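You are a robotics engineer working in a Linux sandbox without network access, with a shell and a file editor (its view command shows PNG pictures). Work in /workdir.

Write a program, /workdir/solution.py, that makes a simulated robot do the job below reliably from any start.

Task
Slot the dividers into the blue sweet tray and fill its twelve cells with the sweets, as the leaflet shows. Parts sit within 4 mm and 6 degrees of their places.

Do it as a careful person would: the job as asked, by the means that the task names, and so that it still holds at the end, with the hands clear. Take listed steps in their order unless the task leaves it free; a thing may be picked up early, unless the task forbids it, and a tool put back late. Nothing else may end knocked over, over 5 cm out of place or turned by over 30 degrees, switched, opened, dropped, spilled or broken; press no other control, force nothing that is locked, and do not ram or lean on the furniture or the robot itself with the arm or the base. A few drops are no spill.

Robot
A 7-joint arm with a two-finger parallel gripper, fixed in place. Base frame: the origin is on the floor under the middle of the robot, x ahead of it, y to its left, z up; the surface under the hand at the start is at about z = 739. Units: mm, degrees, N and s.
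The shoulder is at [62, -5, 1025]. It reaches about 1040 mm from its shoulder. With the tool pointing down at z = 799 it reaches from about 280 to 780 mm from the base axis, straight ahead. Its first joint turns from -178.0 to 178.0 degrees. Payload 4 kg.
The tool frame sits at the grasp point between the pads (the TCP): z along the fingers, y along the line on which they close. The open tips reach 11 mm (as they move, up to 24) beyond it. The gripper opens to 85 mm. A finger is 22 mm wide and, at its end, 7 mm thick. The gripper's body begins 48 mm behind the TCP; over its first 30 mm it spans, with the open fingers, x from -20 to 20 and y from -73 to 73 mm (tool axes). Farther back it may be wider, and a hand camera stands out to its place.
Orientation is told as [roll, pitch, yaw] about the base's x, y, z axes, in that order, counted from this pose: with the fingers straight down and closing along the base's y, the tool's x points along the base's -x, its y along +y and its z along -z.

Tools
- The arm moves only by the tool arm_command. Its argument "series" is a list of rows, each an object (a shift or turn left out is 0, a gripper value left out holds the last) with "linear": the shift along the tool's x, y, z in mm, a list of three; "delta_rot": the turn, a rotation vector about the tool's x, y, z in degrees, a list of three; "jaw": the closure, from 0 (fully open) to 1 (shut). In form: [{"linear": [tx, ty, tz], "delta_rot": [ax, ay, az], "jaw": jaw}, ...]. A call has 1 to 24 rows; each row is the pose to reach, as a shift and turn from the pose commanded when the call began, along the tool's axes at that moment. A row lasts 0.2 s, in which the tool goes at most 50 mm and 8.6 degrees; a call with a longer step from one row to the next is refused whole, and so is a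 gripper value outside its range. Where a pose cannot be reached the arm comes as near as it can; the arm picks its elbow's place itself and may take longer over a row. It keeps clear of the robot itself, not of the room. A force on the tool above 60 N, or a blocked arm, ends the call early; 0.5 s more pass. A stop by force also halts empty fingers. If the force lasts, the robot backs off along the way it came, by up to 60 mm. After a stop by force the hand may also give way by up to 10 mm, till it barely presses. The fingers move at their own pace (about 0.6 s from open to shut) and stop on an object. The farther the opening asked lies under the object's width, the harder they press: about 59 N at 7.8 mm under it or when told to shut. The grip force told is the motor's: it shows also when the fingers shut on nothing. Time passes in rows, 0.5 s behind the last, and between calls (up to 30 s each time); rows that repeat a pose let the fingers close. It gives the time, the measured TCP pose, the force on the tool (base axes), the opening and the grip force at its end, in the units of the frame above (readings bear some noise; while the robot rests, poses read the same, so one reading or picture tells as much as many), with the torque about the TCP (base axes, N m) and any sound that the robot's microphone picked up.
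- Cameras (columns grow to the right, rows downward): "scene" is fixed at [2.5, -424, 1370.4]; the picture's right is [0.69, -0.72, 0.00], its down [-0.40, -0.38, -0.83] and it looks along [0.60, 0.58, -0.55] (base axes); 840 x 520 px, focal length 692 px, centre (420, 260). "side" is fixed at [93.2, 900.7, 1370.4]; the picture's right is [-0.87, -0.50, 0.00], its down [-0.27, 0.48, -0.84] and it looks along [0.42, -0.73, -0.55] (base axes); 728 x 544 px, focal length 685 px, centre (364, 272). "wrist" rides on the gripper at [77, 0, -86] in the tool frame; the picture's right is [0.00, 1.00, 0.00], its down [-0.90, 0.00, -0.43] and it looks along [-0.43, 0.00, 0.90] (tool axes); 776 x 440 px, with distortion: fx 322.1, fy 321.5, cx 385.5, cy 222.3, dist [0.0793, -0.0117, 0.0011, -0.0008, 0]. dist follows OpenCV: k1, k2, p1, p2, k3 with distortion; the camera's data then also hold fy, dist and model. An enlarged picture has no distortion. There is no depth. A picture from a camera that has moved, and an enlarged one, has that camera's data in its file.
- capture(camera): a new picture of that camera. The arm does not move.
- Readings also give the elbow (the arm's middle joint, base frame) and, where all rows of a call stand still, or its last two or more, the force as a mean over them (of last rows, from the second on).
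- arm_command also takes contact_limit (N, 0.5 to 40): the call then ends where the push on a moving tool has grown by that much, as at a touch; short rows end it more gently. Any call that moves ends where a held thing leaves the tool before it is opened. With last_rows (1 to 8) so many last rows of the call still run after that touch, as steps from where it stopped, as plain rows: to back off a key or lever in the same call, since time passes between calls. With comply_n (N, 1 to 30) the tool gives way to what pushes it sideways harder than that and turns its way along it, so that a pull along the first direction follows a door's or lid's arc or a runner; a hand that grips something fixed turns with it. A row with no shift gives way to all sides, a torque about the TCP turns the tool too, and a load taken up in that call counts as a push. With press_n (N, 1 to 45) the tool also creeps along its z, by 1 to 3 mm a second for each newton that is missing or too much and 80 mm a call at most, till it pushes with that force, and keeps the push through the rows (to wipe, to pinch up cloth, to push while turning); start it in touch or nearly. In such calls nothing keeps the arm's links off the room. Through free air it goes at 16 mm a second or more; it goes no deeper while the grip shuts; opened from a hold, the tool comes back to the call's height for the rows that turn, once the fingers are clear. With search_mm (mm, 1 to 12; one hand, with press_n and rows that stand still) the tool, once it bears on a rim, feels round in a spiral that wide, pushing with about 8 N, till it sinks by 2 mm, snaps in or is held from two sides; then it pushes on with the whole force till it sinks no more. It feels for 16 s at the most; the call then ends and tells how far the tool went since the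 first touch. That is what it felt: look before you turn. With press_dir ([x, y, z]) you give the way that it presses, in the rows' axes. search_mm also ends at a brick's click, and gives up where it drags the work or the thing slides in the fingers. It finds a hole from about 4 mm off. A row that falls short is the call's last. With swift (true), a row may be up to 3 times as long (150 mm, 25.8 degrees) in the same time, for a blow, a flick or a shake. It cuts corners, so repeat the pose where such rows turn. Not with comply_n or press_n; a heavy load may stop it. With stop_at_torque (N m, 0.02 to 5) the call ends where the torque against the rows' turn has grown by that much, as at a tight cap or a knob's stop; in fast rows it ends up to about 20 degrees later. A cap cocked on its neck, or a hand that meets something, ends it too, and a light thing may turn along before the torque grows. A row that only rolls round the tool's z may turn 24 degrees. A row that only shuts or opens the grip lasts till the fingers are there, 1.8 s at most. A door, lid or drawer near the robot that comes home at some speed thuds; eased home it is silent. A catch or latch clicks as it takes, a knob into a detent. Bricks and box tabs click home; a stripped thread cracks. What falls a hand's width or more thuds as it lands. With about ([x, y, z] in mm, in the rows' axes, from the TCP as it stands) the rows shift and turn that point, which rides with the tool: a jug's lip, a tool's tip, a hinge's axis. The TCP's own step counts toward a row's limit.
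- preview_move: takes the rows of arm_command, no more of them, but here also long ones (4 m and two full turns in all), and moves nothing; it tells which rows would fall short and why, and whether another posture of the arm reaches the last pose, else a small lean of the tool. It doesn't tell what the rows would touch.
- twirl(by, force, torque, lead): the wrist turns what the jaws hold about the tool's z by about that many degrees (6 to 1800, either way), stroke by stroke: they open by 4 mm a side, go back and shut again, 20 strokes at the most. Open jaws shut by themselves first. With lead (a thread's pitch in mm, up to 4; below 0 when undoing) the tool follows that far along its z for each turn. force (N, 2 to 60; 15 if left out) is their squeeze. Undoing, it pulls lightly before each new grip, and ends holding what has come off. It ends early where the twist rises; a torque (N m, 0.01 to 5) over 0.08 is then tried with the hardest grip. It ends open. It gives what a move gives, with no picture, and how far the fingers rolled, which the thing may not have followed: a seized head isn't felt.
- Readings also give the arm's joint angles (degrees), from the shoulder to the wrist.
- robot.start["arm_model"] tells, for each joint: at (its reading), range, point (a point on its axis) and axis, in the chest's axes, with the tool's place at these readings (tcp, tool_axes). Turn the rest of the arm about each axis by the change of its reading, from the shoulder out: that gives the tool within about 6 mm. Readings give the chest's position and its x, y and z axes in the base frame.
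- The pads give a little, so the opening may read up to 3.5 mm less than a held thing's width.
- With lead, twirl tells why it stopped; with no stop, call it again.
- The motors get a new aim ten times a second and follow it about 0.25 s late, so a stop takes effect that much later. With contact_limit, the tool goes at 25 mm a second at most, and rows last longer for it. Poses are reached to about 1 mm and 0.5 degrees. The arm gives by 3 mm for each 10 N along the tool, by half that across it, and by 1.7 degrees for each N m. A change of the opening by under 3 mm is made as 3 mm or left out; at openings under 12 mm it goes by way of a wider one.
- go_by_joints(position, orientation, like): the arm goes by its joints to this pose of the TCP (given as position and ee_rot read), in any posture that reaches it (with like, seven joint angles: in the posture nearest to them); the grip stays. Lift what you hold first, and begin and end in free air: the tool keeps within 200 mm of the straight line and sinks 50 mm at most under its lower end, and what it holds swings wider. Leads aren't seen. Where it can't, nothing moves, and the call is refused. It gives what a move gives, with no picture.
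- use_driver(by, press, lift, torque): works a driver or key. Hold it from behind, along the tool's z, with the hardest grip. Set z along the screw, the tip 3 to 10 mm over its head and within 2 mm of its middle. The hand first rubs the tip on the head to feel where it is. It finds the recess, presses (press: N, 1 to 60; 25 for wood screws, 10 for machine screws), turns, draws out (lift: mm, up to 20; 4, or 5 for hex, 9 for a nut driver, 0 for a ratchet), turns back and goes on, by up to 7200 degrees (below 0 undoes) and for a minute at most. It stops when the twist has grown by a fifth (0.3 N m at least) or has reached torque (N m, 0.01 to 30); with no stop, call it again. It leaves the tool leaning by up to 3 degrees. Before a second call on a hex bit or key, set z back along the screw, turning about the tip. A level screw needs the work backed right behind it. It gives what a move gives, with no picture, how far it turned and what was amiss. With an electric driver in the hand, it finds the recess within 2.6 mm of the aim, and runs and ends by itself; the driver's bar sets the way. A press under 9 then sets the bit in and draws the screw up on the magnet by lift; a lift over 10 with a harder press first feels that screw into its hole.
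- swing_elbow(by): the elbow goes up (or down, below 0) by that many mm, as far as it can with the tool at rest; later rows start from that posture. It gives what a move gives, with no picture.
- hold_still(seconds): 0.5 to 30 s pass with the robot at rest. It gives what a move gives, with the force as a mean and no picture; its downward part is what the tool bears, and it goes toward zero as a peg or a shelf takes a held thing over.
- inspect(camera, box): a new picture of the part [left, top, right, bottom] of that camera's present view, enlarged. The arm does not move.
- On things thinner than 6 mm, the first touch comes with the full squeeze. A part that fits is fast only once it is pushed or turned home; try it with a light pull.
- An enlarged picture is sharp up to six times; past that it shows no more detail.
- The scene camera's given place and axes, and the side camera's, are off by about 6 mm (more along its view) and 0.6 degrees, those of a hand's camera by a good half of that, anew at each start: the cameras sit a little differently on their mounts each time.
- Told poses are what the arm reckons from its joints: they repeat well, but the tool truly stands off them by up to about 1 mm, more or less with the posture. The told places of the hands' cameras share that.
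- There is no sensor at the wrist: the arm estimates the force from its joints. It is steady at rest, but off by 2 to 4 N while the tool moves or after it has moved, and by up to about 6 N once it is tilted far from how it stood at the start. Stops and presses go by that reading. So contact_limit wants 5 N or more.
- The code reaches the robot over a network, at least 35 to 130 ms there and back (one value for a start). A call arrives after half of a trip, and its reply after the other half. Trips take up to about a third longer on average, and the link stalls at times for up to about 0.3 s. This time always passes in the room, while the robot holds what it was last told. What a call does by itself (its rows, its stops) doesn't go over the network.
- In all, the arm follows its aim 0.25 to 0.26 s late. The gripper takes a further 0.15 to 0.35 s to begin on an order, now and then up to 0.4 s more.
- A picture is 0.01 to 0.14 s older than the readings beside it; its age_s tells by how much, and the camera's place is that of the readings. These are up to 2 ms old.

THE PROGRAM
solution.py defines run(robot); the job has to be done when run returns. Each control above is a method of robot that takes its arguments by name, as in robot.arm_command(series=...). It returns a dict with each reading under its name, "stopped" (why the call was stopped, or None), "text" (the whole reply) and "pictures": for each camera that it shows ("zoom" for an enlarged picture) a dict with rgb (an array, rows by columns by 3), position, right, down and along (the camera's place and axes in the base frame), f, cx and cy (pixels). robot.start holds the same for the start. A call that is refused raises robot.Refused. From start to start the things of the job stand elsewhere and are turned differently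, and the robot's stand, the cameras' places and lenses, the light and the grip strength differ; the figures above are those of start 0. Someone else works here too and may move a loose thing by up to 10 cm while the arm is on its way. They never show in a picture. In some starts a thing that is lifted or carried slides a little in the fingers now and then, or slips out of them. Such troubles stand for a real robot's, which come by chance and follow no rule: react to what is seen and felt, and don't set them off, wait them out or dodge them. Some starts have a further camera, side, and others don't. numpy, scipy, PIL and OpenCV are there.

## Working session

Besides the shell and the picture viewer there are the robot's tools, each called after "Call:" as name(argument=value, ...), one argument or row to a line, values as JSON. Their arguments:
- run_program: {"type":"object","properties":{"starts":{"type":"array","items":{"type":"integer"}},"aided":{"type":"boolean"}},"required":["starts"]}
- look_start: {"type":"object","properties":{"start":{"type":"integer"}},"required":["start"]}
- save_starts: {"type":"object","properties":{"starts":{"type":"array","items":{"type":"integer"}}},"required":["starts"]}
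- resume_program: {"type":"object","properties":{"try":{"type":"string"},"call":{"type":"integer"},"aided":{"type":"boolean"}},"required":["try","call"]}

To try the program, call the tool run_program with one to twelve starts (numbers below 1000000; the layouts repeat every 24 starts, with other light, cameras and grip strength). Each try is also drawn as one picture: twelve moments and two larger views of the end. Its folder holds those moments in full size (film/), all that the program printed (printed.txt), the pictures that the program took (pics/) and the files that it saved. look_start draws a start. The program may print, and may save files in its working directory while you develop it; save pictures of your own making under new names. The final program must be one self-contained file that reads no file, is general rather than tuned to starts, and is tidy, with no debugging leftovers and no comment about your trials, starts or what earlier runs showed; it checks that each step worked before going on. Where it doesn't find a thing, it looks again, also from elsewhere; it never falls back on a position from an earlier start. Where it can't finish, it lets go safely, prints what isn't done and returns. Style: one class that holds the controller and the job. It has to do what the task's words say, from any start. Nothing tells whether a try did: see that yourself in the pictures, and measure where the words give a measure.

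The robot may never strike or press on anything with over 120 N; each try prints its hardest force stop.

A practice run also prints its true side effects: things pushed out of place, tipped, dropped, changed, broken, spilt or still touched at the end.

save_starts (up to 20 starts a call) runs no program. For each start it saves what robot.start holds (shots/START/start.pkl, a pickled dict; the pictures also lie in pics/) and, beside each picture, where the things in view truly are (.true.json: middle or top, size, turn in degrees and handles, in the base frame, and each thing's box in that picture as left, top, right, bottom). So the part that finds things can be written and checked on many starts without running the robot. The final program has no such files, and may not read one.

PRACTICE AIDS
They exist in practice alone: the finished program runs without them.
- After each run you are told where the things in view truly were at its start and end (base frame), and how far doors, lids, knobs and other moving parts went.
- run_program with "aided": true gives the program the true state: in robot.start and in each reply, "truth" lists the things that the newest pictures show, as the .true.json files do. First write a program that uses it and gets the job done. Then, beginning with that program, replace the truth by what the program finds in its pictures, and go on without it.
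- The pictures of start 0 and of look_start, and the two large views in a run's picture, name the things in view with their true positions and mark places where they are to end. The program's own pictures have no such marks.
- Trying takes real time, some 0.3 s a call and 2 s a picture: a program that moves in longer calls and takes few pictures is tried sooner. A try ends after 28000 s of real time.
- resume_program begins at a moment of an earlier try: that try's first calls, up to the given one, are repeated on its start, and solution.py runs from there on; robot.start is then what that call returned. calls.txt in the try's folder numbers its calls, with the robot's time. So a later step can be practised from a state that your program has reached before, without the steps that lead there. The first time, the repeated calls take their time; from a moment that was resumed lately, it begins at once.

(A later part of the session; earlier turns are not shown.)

```bash
cd /workdir; grep -n "STOP\|SHORT\|SOUND\|< survey\|< sweet_placed\|measure None\|track_tray False\|> relay" runs/017_start0/log.txt | sed 's/j \[.*\] STOP/STOP/' | cut -c1-150 | head -40
```

```text
27: < survey None 12 ((square [-207  -91]) (square [ 276 -168]) (square [ 113 -268]) (ball [-193   10]) (ball [299  91]) (drop [-223   89]) (drop [ 18
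34:  < measure None
62: < survey None 12 ((square [ 276 -168]) (square [-207  -92]) (square [ 113 -268]) (ball [-193   10]) (ball [299  91]) (drop [-223   89]) (drop [ 18
92:  < track_tray False [656.6 213.8 738.6   7. ] err [ 0.6 -0.2 -0.4 -0. ]
102:  < track_tray False [656.3 213.7 738.6   7. ] err [ 0.3 -0.3 -0.4 -0. ]
112:  < track_tray False [656.2 213.6 738.6   7. ] err [ 0.2 -0.4 -0.4 -0. ]
115:   < measure None
118: #73 arm 1 t 253.5 [573.3 203.3 947.9] F [ 0.4 -0.5 -1.3] op 49.9 0.1 j [ 51  26  35 102 -16  32  -2]  SOUND heard: thud
144: < survey None 11 ((square [ 276 -168]) (square [ 113 -268]) (ball [-193   10]) (ball [299  90]) (drop [ 186 -189]) (square [-207  -92]) (drop [-2
198: < sweet_placed True tart (-1.5 1) TRUE ([-0.4  2.7  0. ] 0 -38.0)
250: < sweet_placed True tart (1.5 1) TRUE
305: < sweet_placed True tart (-1.5 -1) TRUE ([2.7 2.4 0. ] 0 37.0)
333: < survey None 8 ((square [-207  -89]) (square [ 277 -167]) (square [ 113 -267]) (ball [-193   10]) (ball [298  91]) (drop [-223   88]) (drop [ 18
```

```bash
cd /workdir; wc dev/main.py; sed -n 1,420p dev/main.py
```

```text
  990  6296 50856 dev/main.py
"""Slots the dividers into the blue sweet tray and fills its cells as the leaflet shows.

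Lengths are in mm and angles in degrees. A hand pose is [x, y, z, heading, lean]: the
heading is the side on which the wrist camera stands, the lean swings the fingertips
toward that side, and the jaws always close along a level line.
"""
import cv2
import numpy as np
from scipy import ndimage
from scipy.optimize import least_squares
from scipy.spatial import cKDTree
from scipy.spatial.transform import Rotation

UP = np.array([0.0, 0.0, 1.0])

# The robot.
SHOULDER = np.array([60.0, 0.0, 1025.0])
UPPER_ARM, FOREARM, WRIST_TO_TCP = 420.8, 314.4, 309.5
NEAREST, FARTHEST, LEAST_BEND = 262.0, 722.0, 13.0
CAMERA = np.array([77.0, 0.0, -86.0])
WIDE_OPEN = 85.0
THIN_TIP = 6.0  # Only this much of a finger is thin enough to pass between a sweet and a divider.
ROUGH_TABLE = 739.0

# The tray, its dividers and their rack.
TRAY_HALF = np.array([125.0, 94.5])
TRAY_HEIGHT, TRAY_FLOOR, RIM_RADIUS, CELL = 30.0, 3.5, 1.3, 61.0
LONG, SHORT, PLATE_HEIGHT = 242.0, 181.0, 28.0
RACK, RACK_PITCH, RACK_TOP = (SHORT, SHORT, SHORT, LONG, LONG), 29.0, 33.0

# The leaflet: places in cell pitches to the right of and beyond the tray's middle, in order.
DIVIDERS = [(LONG, (0, 0.5)), (LONG, (0, -0.5)), (SHORT, (0, 0)), (SHORT, (-1, 0)), (SHORT, (1, 0))]
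FILLING = {
    "tart": [(-1.5, 1), (1.5, 1), (-1.5, -1), (1.5, -1)],
    "square": [(-0.5, 1), (-1.5, 0), (1.5, 0), (0.5, -1)],
    "drop": [(0.5, 1), (-0.5, -1)],
    "ball": [(-0.5, 0), (0.5, 0)],
}

# The sweets: width, height of the widest part, how far below that the pads take them,
# and the openings that hold them gently and that let them go inside a cell.
WIDTH = {"tart": 44.0, "square": 35.0, "drop": 41.0, "ball": 39.6}
RIM = {"tart": 18.5, "square": 28.0, "drop": 14.3, "ball": 14.0}
OVERLAP = {"tart": 4.5, "square": 8.0, "drop": 4.0, "ball": 4.0}
HOLD = {"tart": 37.5, "square": 32.8, "drop": 38.8, "ball": 37.4}
LET_GO = {"tart": 46.0, "square": 39.0, "drop": 44.0, "ball": 43.0}
SQUARE_HALF, PINK_DEPTH = 17.1, 13.0

# Colours are weights on the logarithms of red, green and blue.
BRIGHT, PALE, RED, PINK, VIOLET = (1 / 3, 1 / 3, 1 / 3), (-1, 0, 1), (1, -1, 0), (0.5, -1, 0.5), (0, -1, 1)
# A sweet's clearest outline from above: its colour, radius and height.
OUTLINES = {"tart": (PALE, 15.4, 18.0), "square": (PINK, SQUARE_HALF, 28.0),
            "drop": (RED, 17.5, 14.5), "ball": (BRIGHT, 15.6, 17.5)}
# A sweet's marks: a colour, two radii to compare it on, and the contrasts that score 0 and 1.
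MARKS = {
    "tart": [(PALE, 12, 17, 0.05, 0.4), (RED, 19.5, 12, 0, 0.15), (PALE, 11, None, -0.6, -0.25),
             (BRIGHT, 12, 18.5, 0, 0.15), (BRIGHT, 2, 13, -0.2, -0.05)],
    "square": [(PINK, 14, 27, 0, 0.12), (VIOLET, 11, None, -0.28, -0.02), (RED, 13, None, 0, 0.25),
               (BRIGHT, 4, 21, -0.2, 0.02), (BRIGHT, 13, None, 4.3, 4.8), (BRIGHT, 14, 3, -0.25, -0.08)],
    "drop": [(PINK, 11, 19.5, 0, 0.22), (BRIGHT, None, 14.5, -5.1, -4.7), (RED, 15, 20, -0.06, 0.1),
             (PINK, 5, 18, 0, 0.18), (BRIGHT, 5, 17.5, -0.25, 0.1), (RED, 9, None, 0.05, 0.25)],
    "ball": [(BRIGHT, 11, 18, 0.3, 0.7), (RED, 11, 17, -0.11, 0.08), (BRIGHT, 3, 18, 0.3, 0.7),
             (BRIGHT, 9, None, 4.2, 4.7)],
}


# ---------------------------------------------------------------- geometry

def unit(angle):
    angle = np.radians(angle)
    return np.stack([np.cos(angle), np.sin(angle), np.zeros_like(angle)], -1)


def bearing(vector):
    return float(np.degrees(np.arctan2(vector[1], vector[0])))


def wrap(angle, period=360.0):
    return (angle + period / 2) % period - period / 2


def apart(a, b):
    return np.linalg.norm((np.asarray(a)[..., :2] - b[:2]), axis=-1)


def tool_axes(heading, lean):
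    return Rotation.from_euler("ZY", [heading, -lean], degrees=True).as_matrix() * [1, -1, -1]


def pose_at(point, heading, lean, spot):
    """The hand pose that puts a spot, given in tool axes, at a point."""
    return np.r_[point - tool_axes(heading, lean) @ spot, heading, lean]


def shifted(pose, shift):
    return pose + np.r_[shift, 0, 0]


def wrist_of(pose):
    return pose[:3] - WRIST_TO_TCP * tool_axes(*pose[3:])[:, 2] - SHOULDER


def wrist_bend(pose):
    """How much steeper the tool points than the forearm, with the elbow up."""
    wrist, tool = wrist_of(pose), tool_axes(*pose[3:])[:, 2]
    stretch = np.linalg.norm(wrist)
    forearm = np.arccos(np.clip((FOREARM ** 2 + stretch ** 2 - UPPER_ARM ** 2) / (2 * FOREARM * stretch), -1, 1))
    return np.degrees(np.arctan2(-tool[2], tool @ unit(bearing(wrist))) - forearm + np.arcsin(wrist[2] / stretch))


def beyond_reach(pose):
    stretch = np.linalg.norm(wrist_of(pose))
    return max(stretch - FARTHEST, NEAREST - stretch, LEAST_BEND - wrist_bend(pose), 0.0)


def into_reach(pose, margin=8.0):
    """The pose, shifted level toward or away from the shoulder until the arm reaches it."""
    wrist = wrist_of(pose)
    out = np.hypot(*wrist[:2])
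    limits = np.sqrt(np.maximum(np.square([NEAREST + margin, FARTHEST - margin]) - wrist[2] ** 2, 0))
    return shifted(pose, unit(bearing(wrist)) * (np.clip(out, *limits) - out))


def tip_reach(opening):
    return np.sqrt(57.15 ** 2 - (opening / 2 - 4.9) ** 2) - 32.7


def foot_in_hand(kind, lean):
    """Where a sweet's foot lies in tool axes when the lowest part of the pads holds its rim."""
    axes, tip = tool_axes(0, lean), tip_reach(HOLD[kind])
    pad = np.array([(x, 0, tip - z) for x in range(-11, 12) for z in range(16)]) @ axes.T
    level = pad[:, 2].min() + OVERLAP[kind] + 0.06 * abs(lean)
    below = pad[pad[:, 2] < level, 0]
    return np.array([(below.min() + below.max()) / 2, 0, level - RIM[kind]]) @ axes


def clearance(pose, opening, points, load=None):
    """Least distance from the hand, and a sweet whose foot is at load, to any of the points."""
    w, tip = opening / 2, tip_reach(opening)
    boxes = np.array([[-11, w, tip - 38, 11, w + 7, tip], [-8, w, tip - 38, 8, w + 14, tip - THIN_TIP],
                      [-14, w, -45, 14, w + 15, tip - 37], [-10, w, -45, 10, w + 33, tip - 42],
                      [-20, 0, -80, 20, w / 2 + 53, -42], [-58, 0, -130, 40, 45, -78],
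                      [40, 0, -115, 100, 30, -78], [-45, 0, -165, 75, 45, -125], [-60, 0, -380, 60, 60, -165]])
    axes = tool_axes(*pose[3:])
    points = points[apart(points, pose) < 300]
    local = (points - pose[:3]) @ axes
    local[:, 1] = np.abs(local[:, 1])
    gaps = np.maximum(np.maximum(boxes[:, :3] - local[:, None], local[:, None] - boxes[:, 3:]), 0)
    least = np.sqrt((gaps ** 2).sum(-1).min(initial=1e4))
    if load is not None:
        foot = pose[:3] + axes @ load
        least = min(least, np.maximum(apart(points, foot) - 25, foot[2] - points[:, 2]).min(initial=100))
    return least


def crowding(room):
    """The cost of leaving the hand only so much room."""
    return 2 * max(12 - room, 0) + 30 * max(4 - room, 0)


def steps(route, stride, turn=6.0):
    """Poses along a route, no more than a stride and a turn apart."""
    poses = []
    for a, b in zip(route, route[1:]):
        count = int(max(np.linalg.norm((b - a)[:3]) / stride, np.linalg.norm((b - a)[3:]) / turn)) + 1
        poses += [into_reach(a + (b - a) * i / count, -10) for i in range(1, count)] + [b]
    return poses


def grid(centre, heading, half, step):
    """Level grid of points; its rows follow each other along the heading."""
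    right, ahead = (np.arange(-size, size + step / 2, step) for size in half)
    return centre + right[None, :, None] * unit(heading - 90.0) + ahead[:, None, None] * unit(heading)


# ---------------------------------------------------------------- pictures

def project(view, points):
    local = (points - view["eye"]) @ view["axes"]
    depth = np.maximum(local[..., 2], 1e-3)
    x, y = local[..., 0] / depth, local[..., 1] / depth
    k1, k2, p1, p2, k3 = view["dist"]
    r2 = np.minimum(x * x + y * y, 2.5)
    radial = 1 + r2 * (k1 + r2 * (k2 + r2 * k3)) + 2 * np.clip(p1 * y + p2 * x, -0.05, 0.05)
    return np.stack([x * radial + p2 * r2, y * radial + p1 * r2], -1) * view["focal"] + view["centre"]


def sample(view, points):
    """The colours seen at points; NaN where they are out of view or behind the hand."""
    pixels = np.clip(project(view, points), -9, 9999).astype(np.float32)
    rows = pixels.reshape(-1, pixels.shape[-2], 2)
    return cv2.remap(view["rgb"], rows, None, cv2.INTER_LINEAR, borderValue=(np.nan,) * 3).reshape(points.shape)


def make_view(picture, mount=np.zeros(6)):
    axes = Rotation.from_matrix(np.column_stack([picture[name] for name in ("right", "down", "along")]))
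    return {"rgb": picture["rgb"].astype(np.float32),
            "eye": picture["position"] + axes.apply(mount[:3]),
            "axes": (axes * Rotation.from_rotvec(mount[3:], degrees=True)).as_matrix(),
            "focal": np.array([picture["f"], picture.get("fy", picture["f"])]),
            "centre": np.array([picture["cx"], picture["cy"]]) - 0.5,
            "dist": picture.get("dist", np.zeros(5))}


def blank_hand(view, position, axes, opening, margin):
    w, tip = opening / 2, tip_reach(opening)
    parts = ([(11, w, tip), (11, w + 7, tip), (8, w + 14, tip - THIN_TIP), (11, w, tip - 38), (11, w + 14, tip - 38)],
             [(14, w, tip - 36), (14, w + 29, tip - 36), (20, w / 2 + 56, -60), (20, 8, -60), (20, w, tip - 50)],
             [(20, 0, -49), (20, 40, -49), (20, 0, -60), (20, 40, -60)])
    hidden = np.zeros(view["rgb"].shape[:2], np.uint8)
    for part in parts:
        for side in (-1, 1):
            corners = [(face * (x + margin), side * (y + dy), z + margin)
                       for x, y, z in part for face in (-1, 1) for dy in (-margin, margin)]
            pixels = project(view, position + np.array(corners) @ axes.T)
            cv2.fillConvexPoly(hidden, cv2.convexHull(pixels.round().astype(np.int32)), 1)
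    view["rgb"][hidden > 0] = np.nan


def relief(views, table, heading):
    """Points on all that stands on the table, matched between views from one height."""
    eye, step = views[0]["eye"], 1.3
    lift = eye[2] - table
    points = grid(eye - lift * UP + 40 * unit(heading), heading, (330, 330), step)

    def detail(view):
        image = np.log(sample(view, points) + 25)
        return np.nan_to_num(cv2.GaussianBlur(image, (3, 3), 0.7) - cv2.GaussianBlur(image, (9, 9), 2.5))

    def power(a, b):
        return cv2.blur(cv2.transform(a * b, np.ones((1, 3))), (9, 9))

    first, others = detail(views[0]), [detail(view) for view in views[1:]]
    own = power(first, first)
    best, share = np.zeros_like(own), np.zeros_like(own)
    for parallax in np.arange(-0.75, 2.0, 0.02):
        match = 1.0
        for view, image in zip(views[1:], others):
            base = (view["eye"] - eye) * parallax / step
            shift = np.float32([[1, 0, base @ unit(heading - 90.0)], [0, 1, base @ unit(heading)]])
            moved = cv2.warpAffine(image, shift, own.shape[::-1])
            match = np.minimum(match, 2 * power(first, moved) / (own + power(moved, moved) + 1e-4))
        share[match > best] = parallax / (1 + parallax)
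        best = np.maximum(best, match)
    good = (best > 0.75) & (np.linalg.norm(first, axis=-1) > 0.08) & (share * lift > -15)
    return points[good] + (eye - points[good]) * share[good][:, None]


# ---------------------------------------------------------------- finding the tray

def blueness(rgb):
    return (rgb[..., 2] - rgb[..., 0]) / (rgb[..., 2] + rgb[..., 0] + 20)


def spot_tray(view, table):
    """Rough [x, y, table, heading] of the blue rectangle that has the tray's size, or None."""
    points = grid(np.array([SHOULDER[0] + 400, SHOULDER[1], table + TRAY_HEIGHT]), 0.0, (1000, 700), 2.0)
    blue = np.nan_to_num(blueness(sample(view, points)), nan=-1)
    least, tray = 60, None
    for level in (0.05, 0.12, 0.2, 0.3):
        mask = cv2.morphologyEx((blue > level).astype(np.uint8), cv2.MORPH_CLOSE, np.ones((5, 5)))
        for outline in cv2.findContours(mask, cv2.RETR_EXTERNAL, cv2.CHAIN_APPROX_SIMPLE)[0]:
            corners = points[outline[:, 0, 1], outline[:, 0, 0], :2].astype(np.float32)
            centre, size, angle = cv2.minAreaRect(corners)
            if min(size) < 150:
                continue
            fill = cv2.contourArea(cv2.convexHull(corners)) / np.prod(size)
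            misfit = np.abs(np.sort(size)[::-1] - 2 * TRAY_HALF - 10).max() + 200 * (1 - fill)
            if misfit < least:
                out = bearing(centre - SHOULDER[:2])
                least, tray = misfit, np.r_[centre, table, out + wrap(angle + 90 * (size[0] > size[1]) - out, 180)]
    return tray


def rim_rays(view, tray, reach):
    """Rays from the camera over the tray's outer rim, and the side that each grazes."""
    offsets = np.arange(-reach - 3, reach + 3.01, 0.25)
    rays, sides = [], []
    for side in range(4):
        normal, along = unit(tray[3] + 90.0 * side), unit(tray[3] + 90.0 * side + 90)
        half, length = TRAY_HALF[1 - side % 2], TRAY_HALF[side % 2]
        if (view["eye"] - tray[:3]) @ normal > half - 3:
            continue
        rim = tray[:3] + TRAY_HEIGHT * UP + half * normal + np.arange(9 - length, length - 8, 2.0)[:, None] * along
        rgb = sample(view, rim[:, None] + offsets[:, None] * normal)
        fall = -ndimage.gaussian_filter1d(rgb[..., 2] - rgb[..., 0], 2.0, axis=1, order=1, truncate=3)
        inner, outer = np.roll(blueness(rgb), 7, 1), np.roll(blueness(rgb), -10, 1)
        score = np.where((inner > 0.02) & (outer < 0.12) & (inner - outer > 0.12), np.nan_to_num(fall), 0)
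        rows, peak = np.arange(len(rim)), 12 + score[:, 12:-12].argmax(1)
        a, b, c = fall[rows, peak - 1], fall[rows, peak], fall[rows, peak + 1]
        good = (score[rows, peak] > 0.8) & (b >= a) & (b > c)
        shift = offsets[peak[good]] + 0.125 * (a - c)[good] / (a - 2 * b + c)[good]
        rays.append(rim[good] + shift[:, None] * normal - view["eye"])
        sides.append(np.full(good.sum(), side))
    return np.concatenate(rays), np.concatenate(sides)


def rim_misfit(eye, rays, sides, tray):
    normals = unit(tray[3] + 90.0 * sides)
    out, down = (rays * normals).sum(1), -rays[:, 2]
    aside = normals @ (tray[:3] - eye) + TRAY_HALF[1 - sides % 2] - RIM_RADIUS
    below = eye[2] - (tray[2] + TRAY_HEIGHT - RIM_RADIUS)
    return (below * out - aside * down) / np.hypot(out, down) - RIM_RADIUS


def fit_tray(view, guess, reach, free_height=False):
    """The tray fitted to its rim near a guess, with the rays and sides that agree, or None."""
    tray, weight = guess, np.array([0.05, 0.05, 0.01 if free_height else 100, 0.05])
    for span in (reach, 3):
        rays, sides = rim_rays(view, tray, span)
        tray = least_squares(lambda x: np.r_[rim_misfit(view["eye"], rays, sides, x), (x - guess) * weight],
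                             tray, loss="soft_l1", f_scale=0.5).x
    keep = np.abs(rim_misfit(view["eye"], rays, sides, tray)) < 1.2
    if keep.sum() < 60 or np.bincount(sides[keep] % 2, minlength=2).min() < 15:
        return None
    return tray, rays[keep], sides[keep]


def solve_mount(views, fits):
    """The tray's place and the wrist camera's mounting error that best explain several views."""
    def misfit(x):
        turn = Rotation.from_rotvec(x[7:10], degrees=True).as_matrix()
        parts = [x[4:7] / 3.0, x[7:10] / 0.35, x[10:] / 0.3]
        for view, (_, rays, sides), slack in zip(views, fits, x[10:].reshape(-1, 3)):
            axes = view["axes"]
            parts.append(2 * rim_misfit(view["eye"] + axes @ x[4:7] + slack, rays @ axes @ (axes @ turn).T, sides, x))
        return np.concatenate(parts)

    x = least_squares(misfit, np.r_[fits[0][0], np.zeros(6 + 3 * len(views))]).x
    return x[:4], x[4:10]


# ---------------------------------------------------------------- finding the dividers

def spot_rack(view, centre, heading, slots):
    """Rough [x, y, top, heading] of the rack, from the bright edges of the dividers in it, or None."""
    best, rack = 0.55, None
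    for turn in heading + np.arange(-24, 24.1, 0.8):
        points = grid(centre, turn, (290, 180), 1.0)
        light = np.log(sample(view, points)[..., :2].mean(-1) + 25)
        ahead = (points[:, :1] - view["eye"]) @ unit(turn) > 0
        edge = np.clip(np.nan_to_num(light - np.where(ahead, np.roll(light, -3, 0), np.roll(light, 3, 0))) / 0.15, -1, 1)
        score = 0
        for slot in slots:
            n = int(RACK[slot])
            line = 2 * ndimage.uniform_filter1d(edge, n, 1) - ndimage.uniform_filter1d(edge, n + 50, 1) * (n + 50) / n
            score = score + np.roll(line, int(RACK_PITCH * (2 - slot)), 0)[62:-62, 150:-150] / len(slots)
        if score.max() > best:
            best, rack = score.max(), np.r_[points[62:-62, 150:-150].reshape(-1, 3)[score.argmax()], turn]
    return rack


def fit_edge(view, centre, direction, length):
    """Middle and direction of a divider's top edge across its line, and the share of it seen."""
    spots = np.arange(6 - length / 2, length / 2 - 5)
    for reach in (3.5, 1.2):
        along, across = unit(direction), unit(direction + 90.0)
        offsets = np.arange(-reach, reach + 0.01, 0.1)
        points = centre + spots[:, None, None] * along + offsets[:, None] * across
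        falls = []
        for side in open_sides(view, centre, across):
            for gap in (0.3, 0.6, 0.9):
                inner, outer = (sample(view, points + side * shift * across) for shift in (1.2 - gap, 1.2 + gap))
                falls.append(np.log((inner[..., :2].mean(-1) + 25) / (outer[..., :2].mean(-1) + 25)))
        fall = ndimage.uniform_filter1d(np.nan_to_num(np.mean(falls, 0)), 7, 0)
        seen = fall.max(1) > 0.04
        if seen.mean() < 0.3:
            return centre, direction, 0.0
        found = offsets[fall.argmax(1)][seen]
        line = least_squares(lambda x: x[0] + np.radians(x[1]) * spots[seen] - found, [np.median(found), 0],
                             loss="soft_l1", f_scale=0.15)
        centre, direction = centre + line.x[0] * across, direction + line.x[1]
    return centre, direction, (np.abs(line.fun) < 0.5).sum() / len(spots)


def open_sides(view, centre, across):
    """The sides of a divider on which its top edge stands against the background."""
    aside = (view["eye"] - centre) @ across
    return (-1, 1) if abs(aside) < 6 else (-np.sign(aside),)


def fit_divider(view, centre, direction, length):
    """Middle and direction of the top edge of a divider with both ends in view, or None."""
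    centre, direction, share = fit_edge(view, centre, direction, length)
    along, across = unit(direction), unit(direction + 90.0)
    shifts, ends = np.arange(-13, 13.01, 0.2), []
    for end in (-1, 1):
        points = centre + (end * length / 2 + shifts)[:, None, None] * along + np.linspace(-0.7, 0.7, 5)[:, None] * across
        top, *beside = (np.log(sample(view, points + 2.8 * side * across) + 25).mean(1)
                        for side in (0, *open_sides(view, centre, across)))
        contrast = top - np.mean(beside, 0)
        inside = np.nan_to_num(contrast[end * shifts < -8]).mean(0)
        strength = contrast @ inside / (np.linalg.norm(inside) + 1e-6)
        ends.append(np.nan_to_num(-end * ndimage.gaussian_filter1d(strength, 6.0, order=1)[25:-25]))
    peak = (ends[0] + ends[1]).argmax()
    if share < 0.6 or min(ends[0][peak], ends[1][peak]) < 0.003:
        return None
    return centre + shifts[25 + peak] * along, direction


# ---------------------------------------------------------------- finding the sweets

def spot_sweets(view, centre, half, kinds, hidden=2, step=1.25):
    """(score, kind, point) of all that looks like a sweet on a level patch, best first."""
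    points = grid(centre, 0.0, (half, half), step)
    size, pad = len(points), int(30 / step)
    image = np.log(sample(view, grid(centre, 0.0, (half + pad * step,) * 2, step)) + 8)
    image = cv2.GaussianBlur(image, (3, 3), 0.8 / step)

    def ring(channel, radius):
        if radius is None:
            return 0
        shifts = pad + np.round(radius / step * unit(np.arange(0, 360, 22.5))[:, :2]).astype(int)
        return np.stack([channel[i:i + size, j:j + size] for i, j in shifts], -1)

    found = []
    for kind in kinds:
        marks = []
        for colour, radius, other, least, full in MARKS[kind]:
            channel = image @ np.float32(colour)
```

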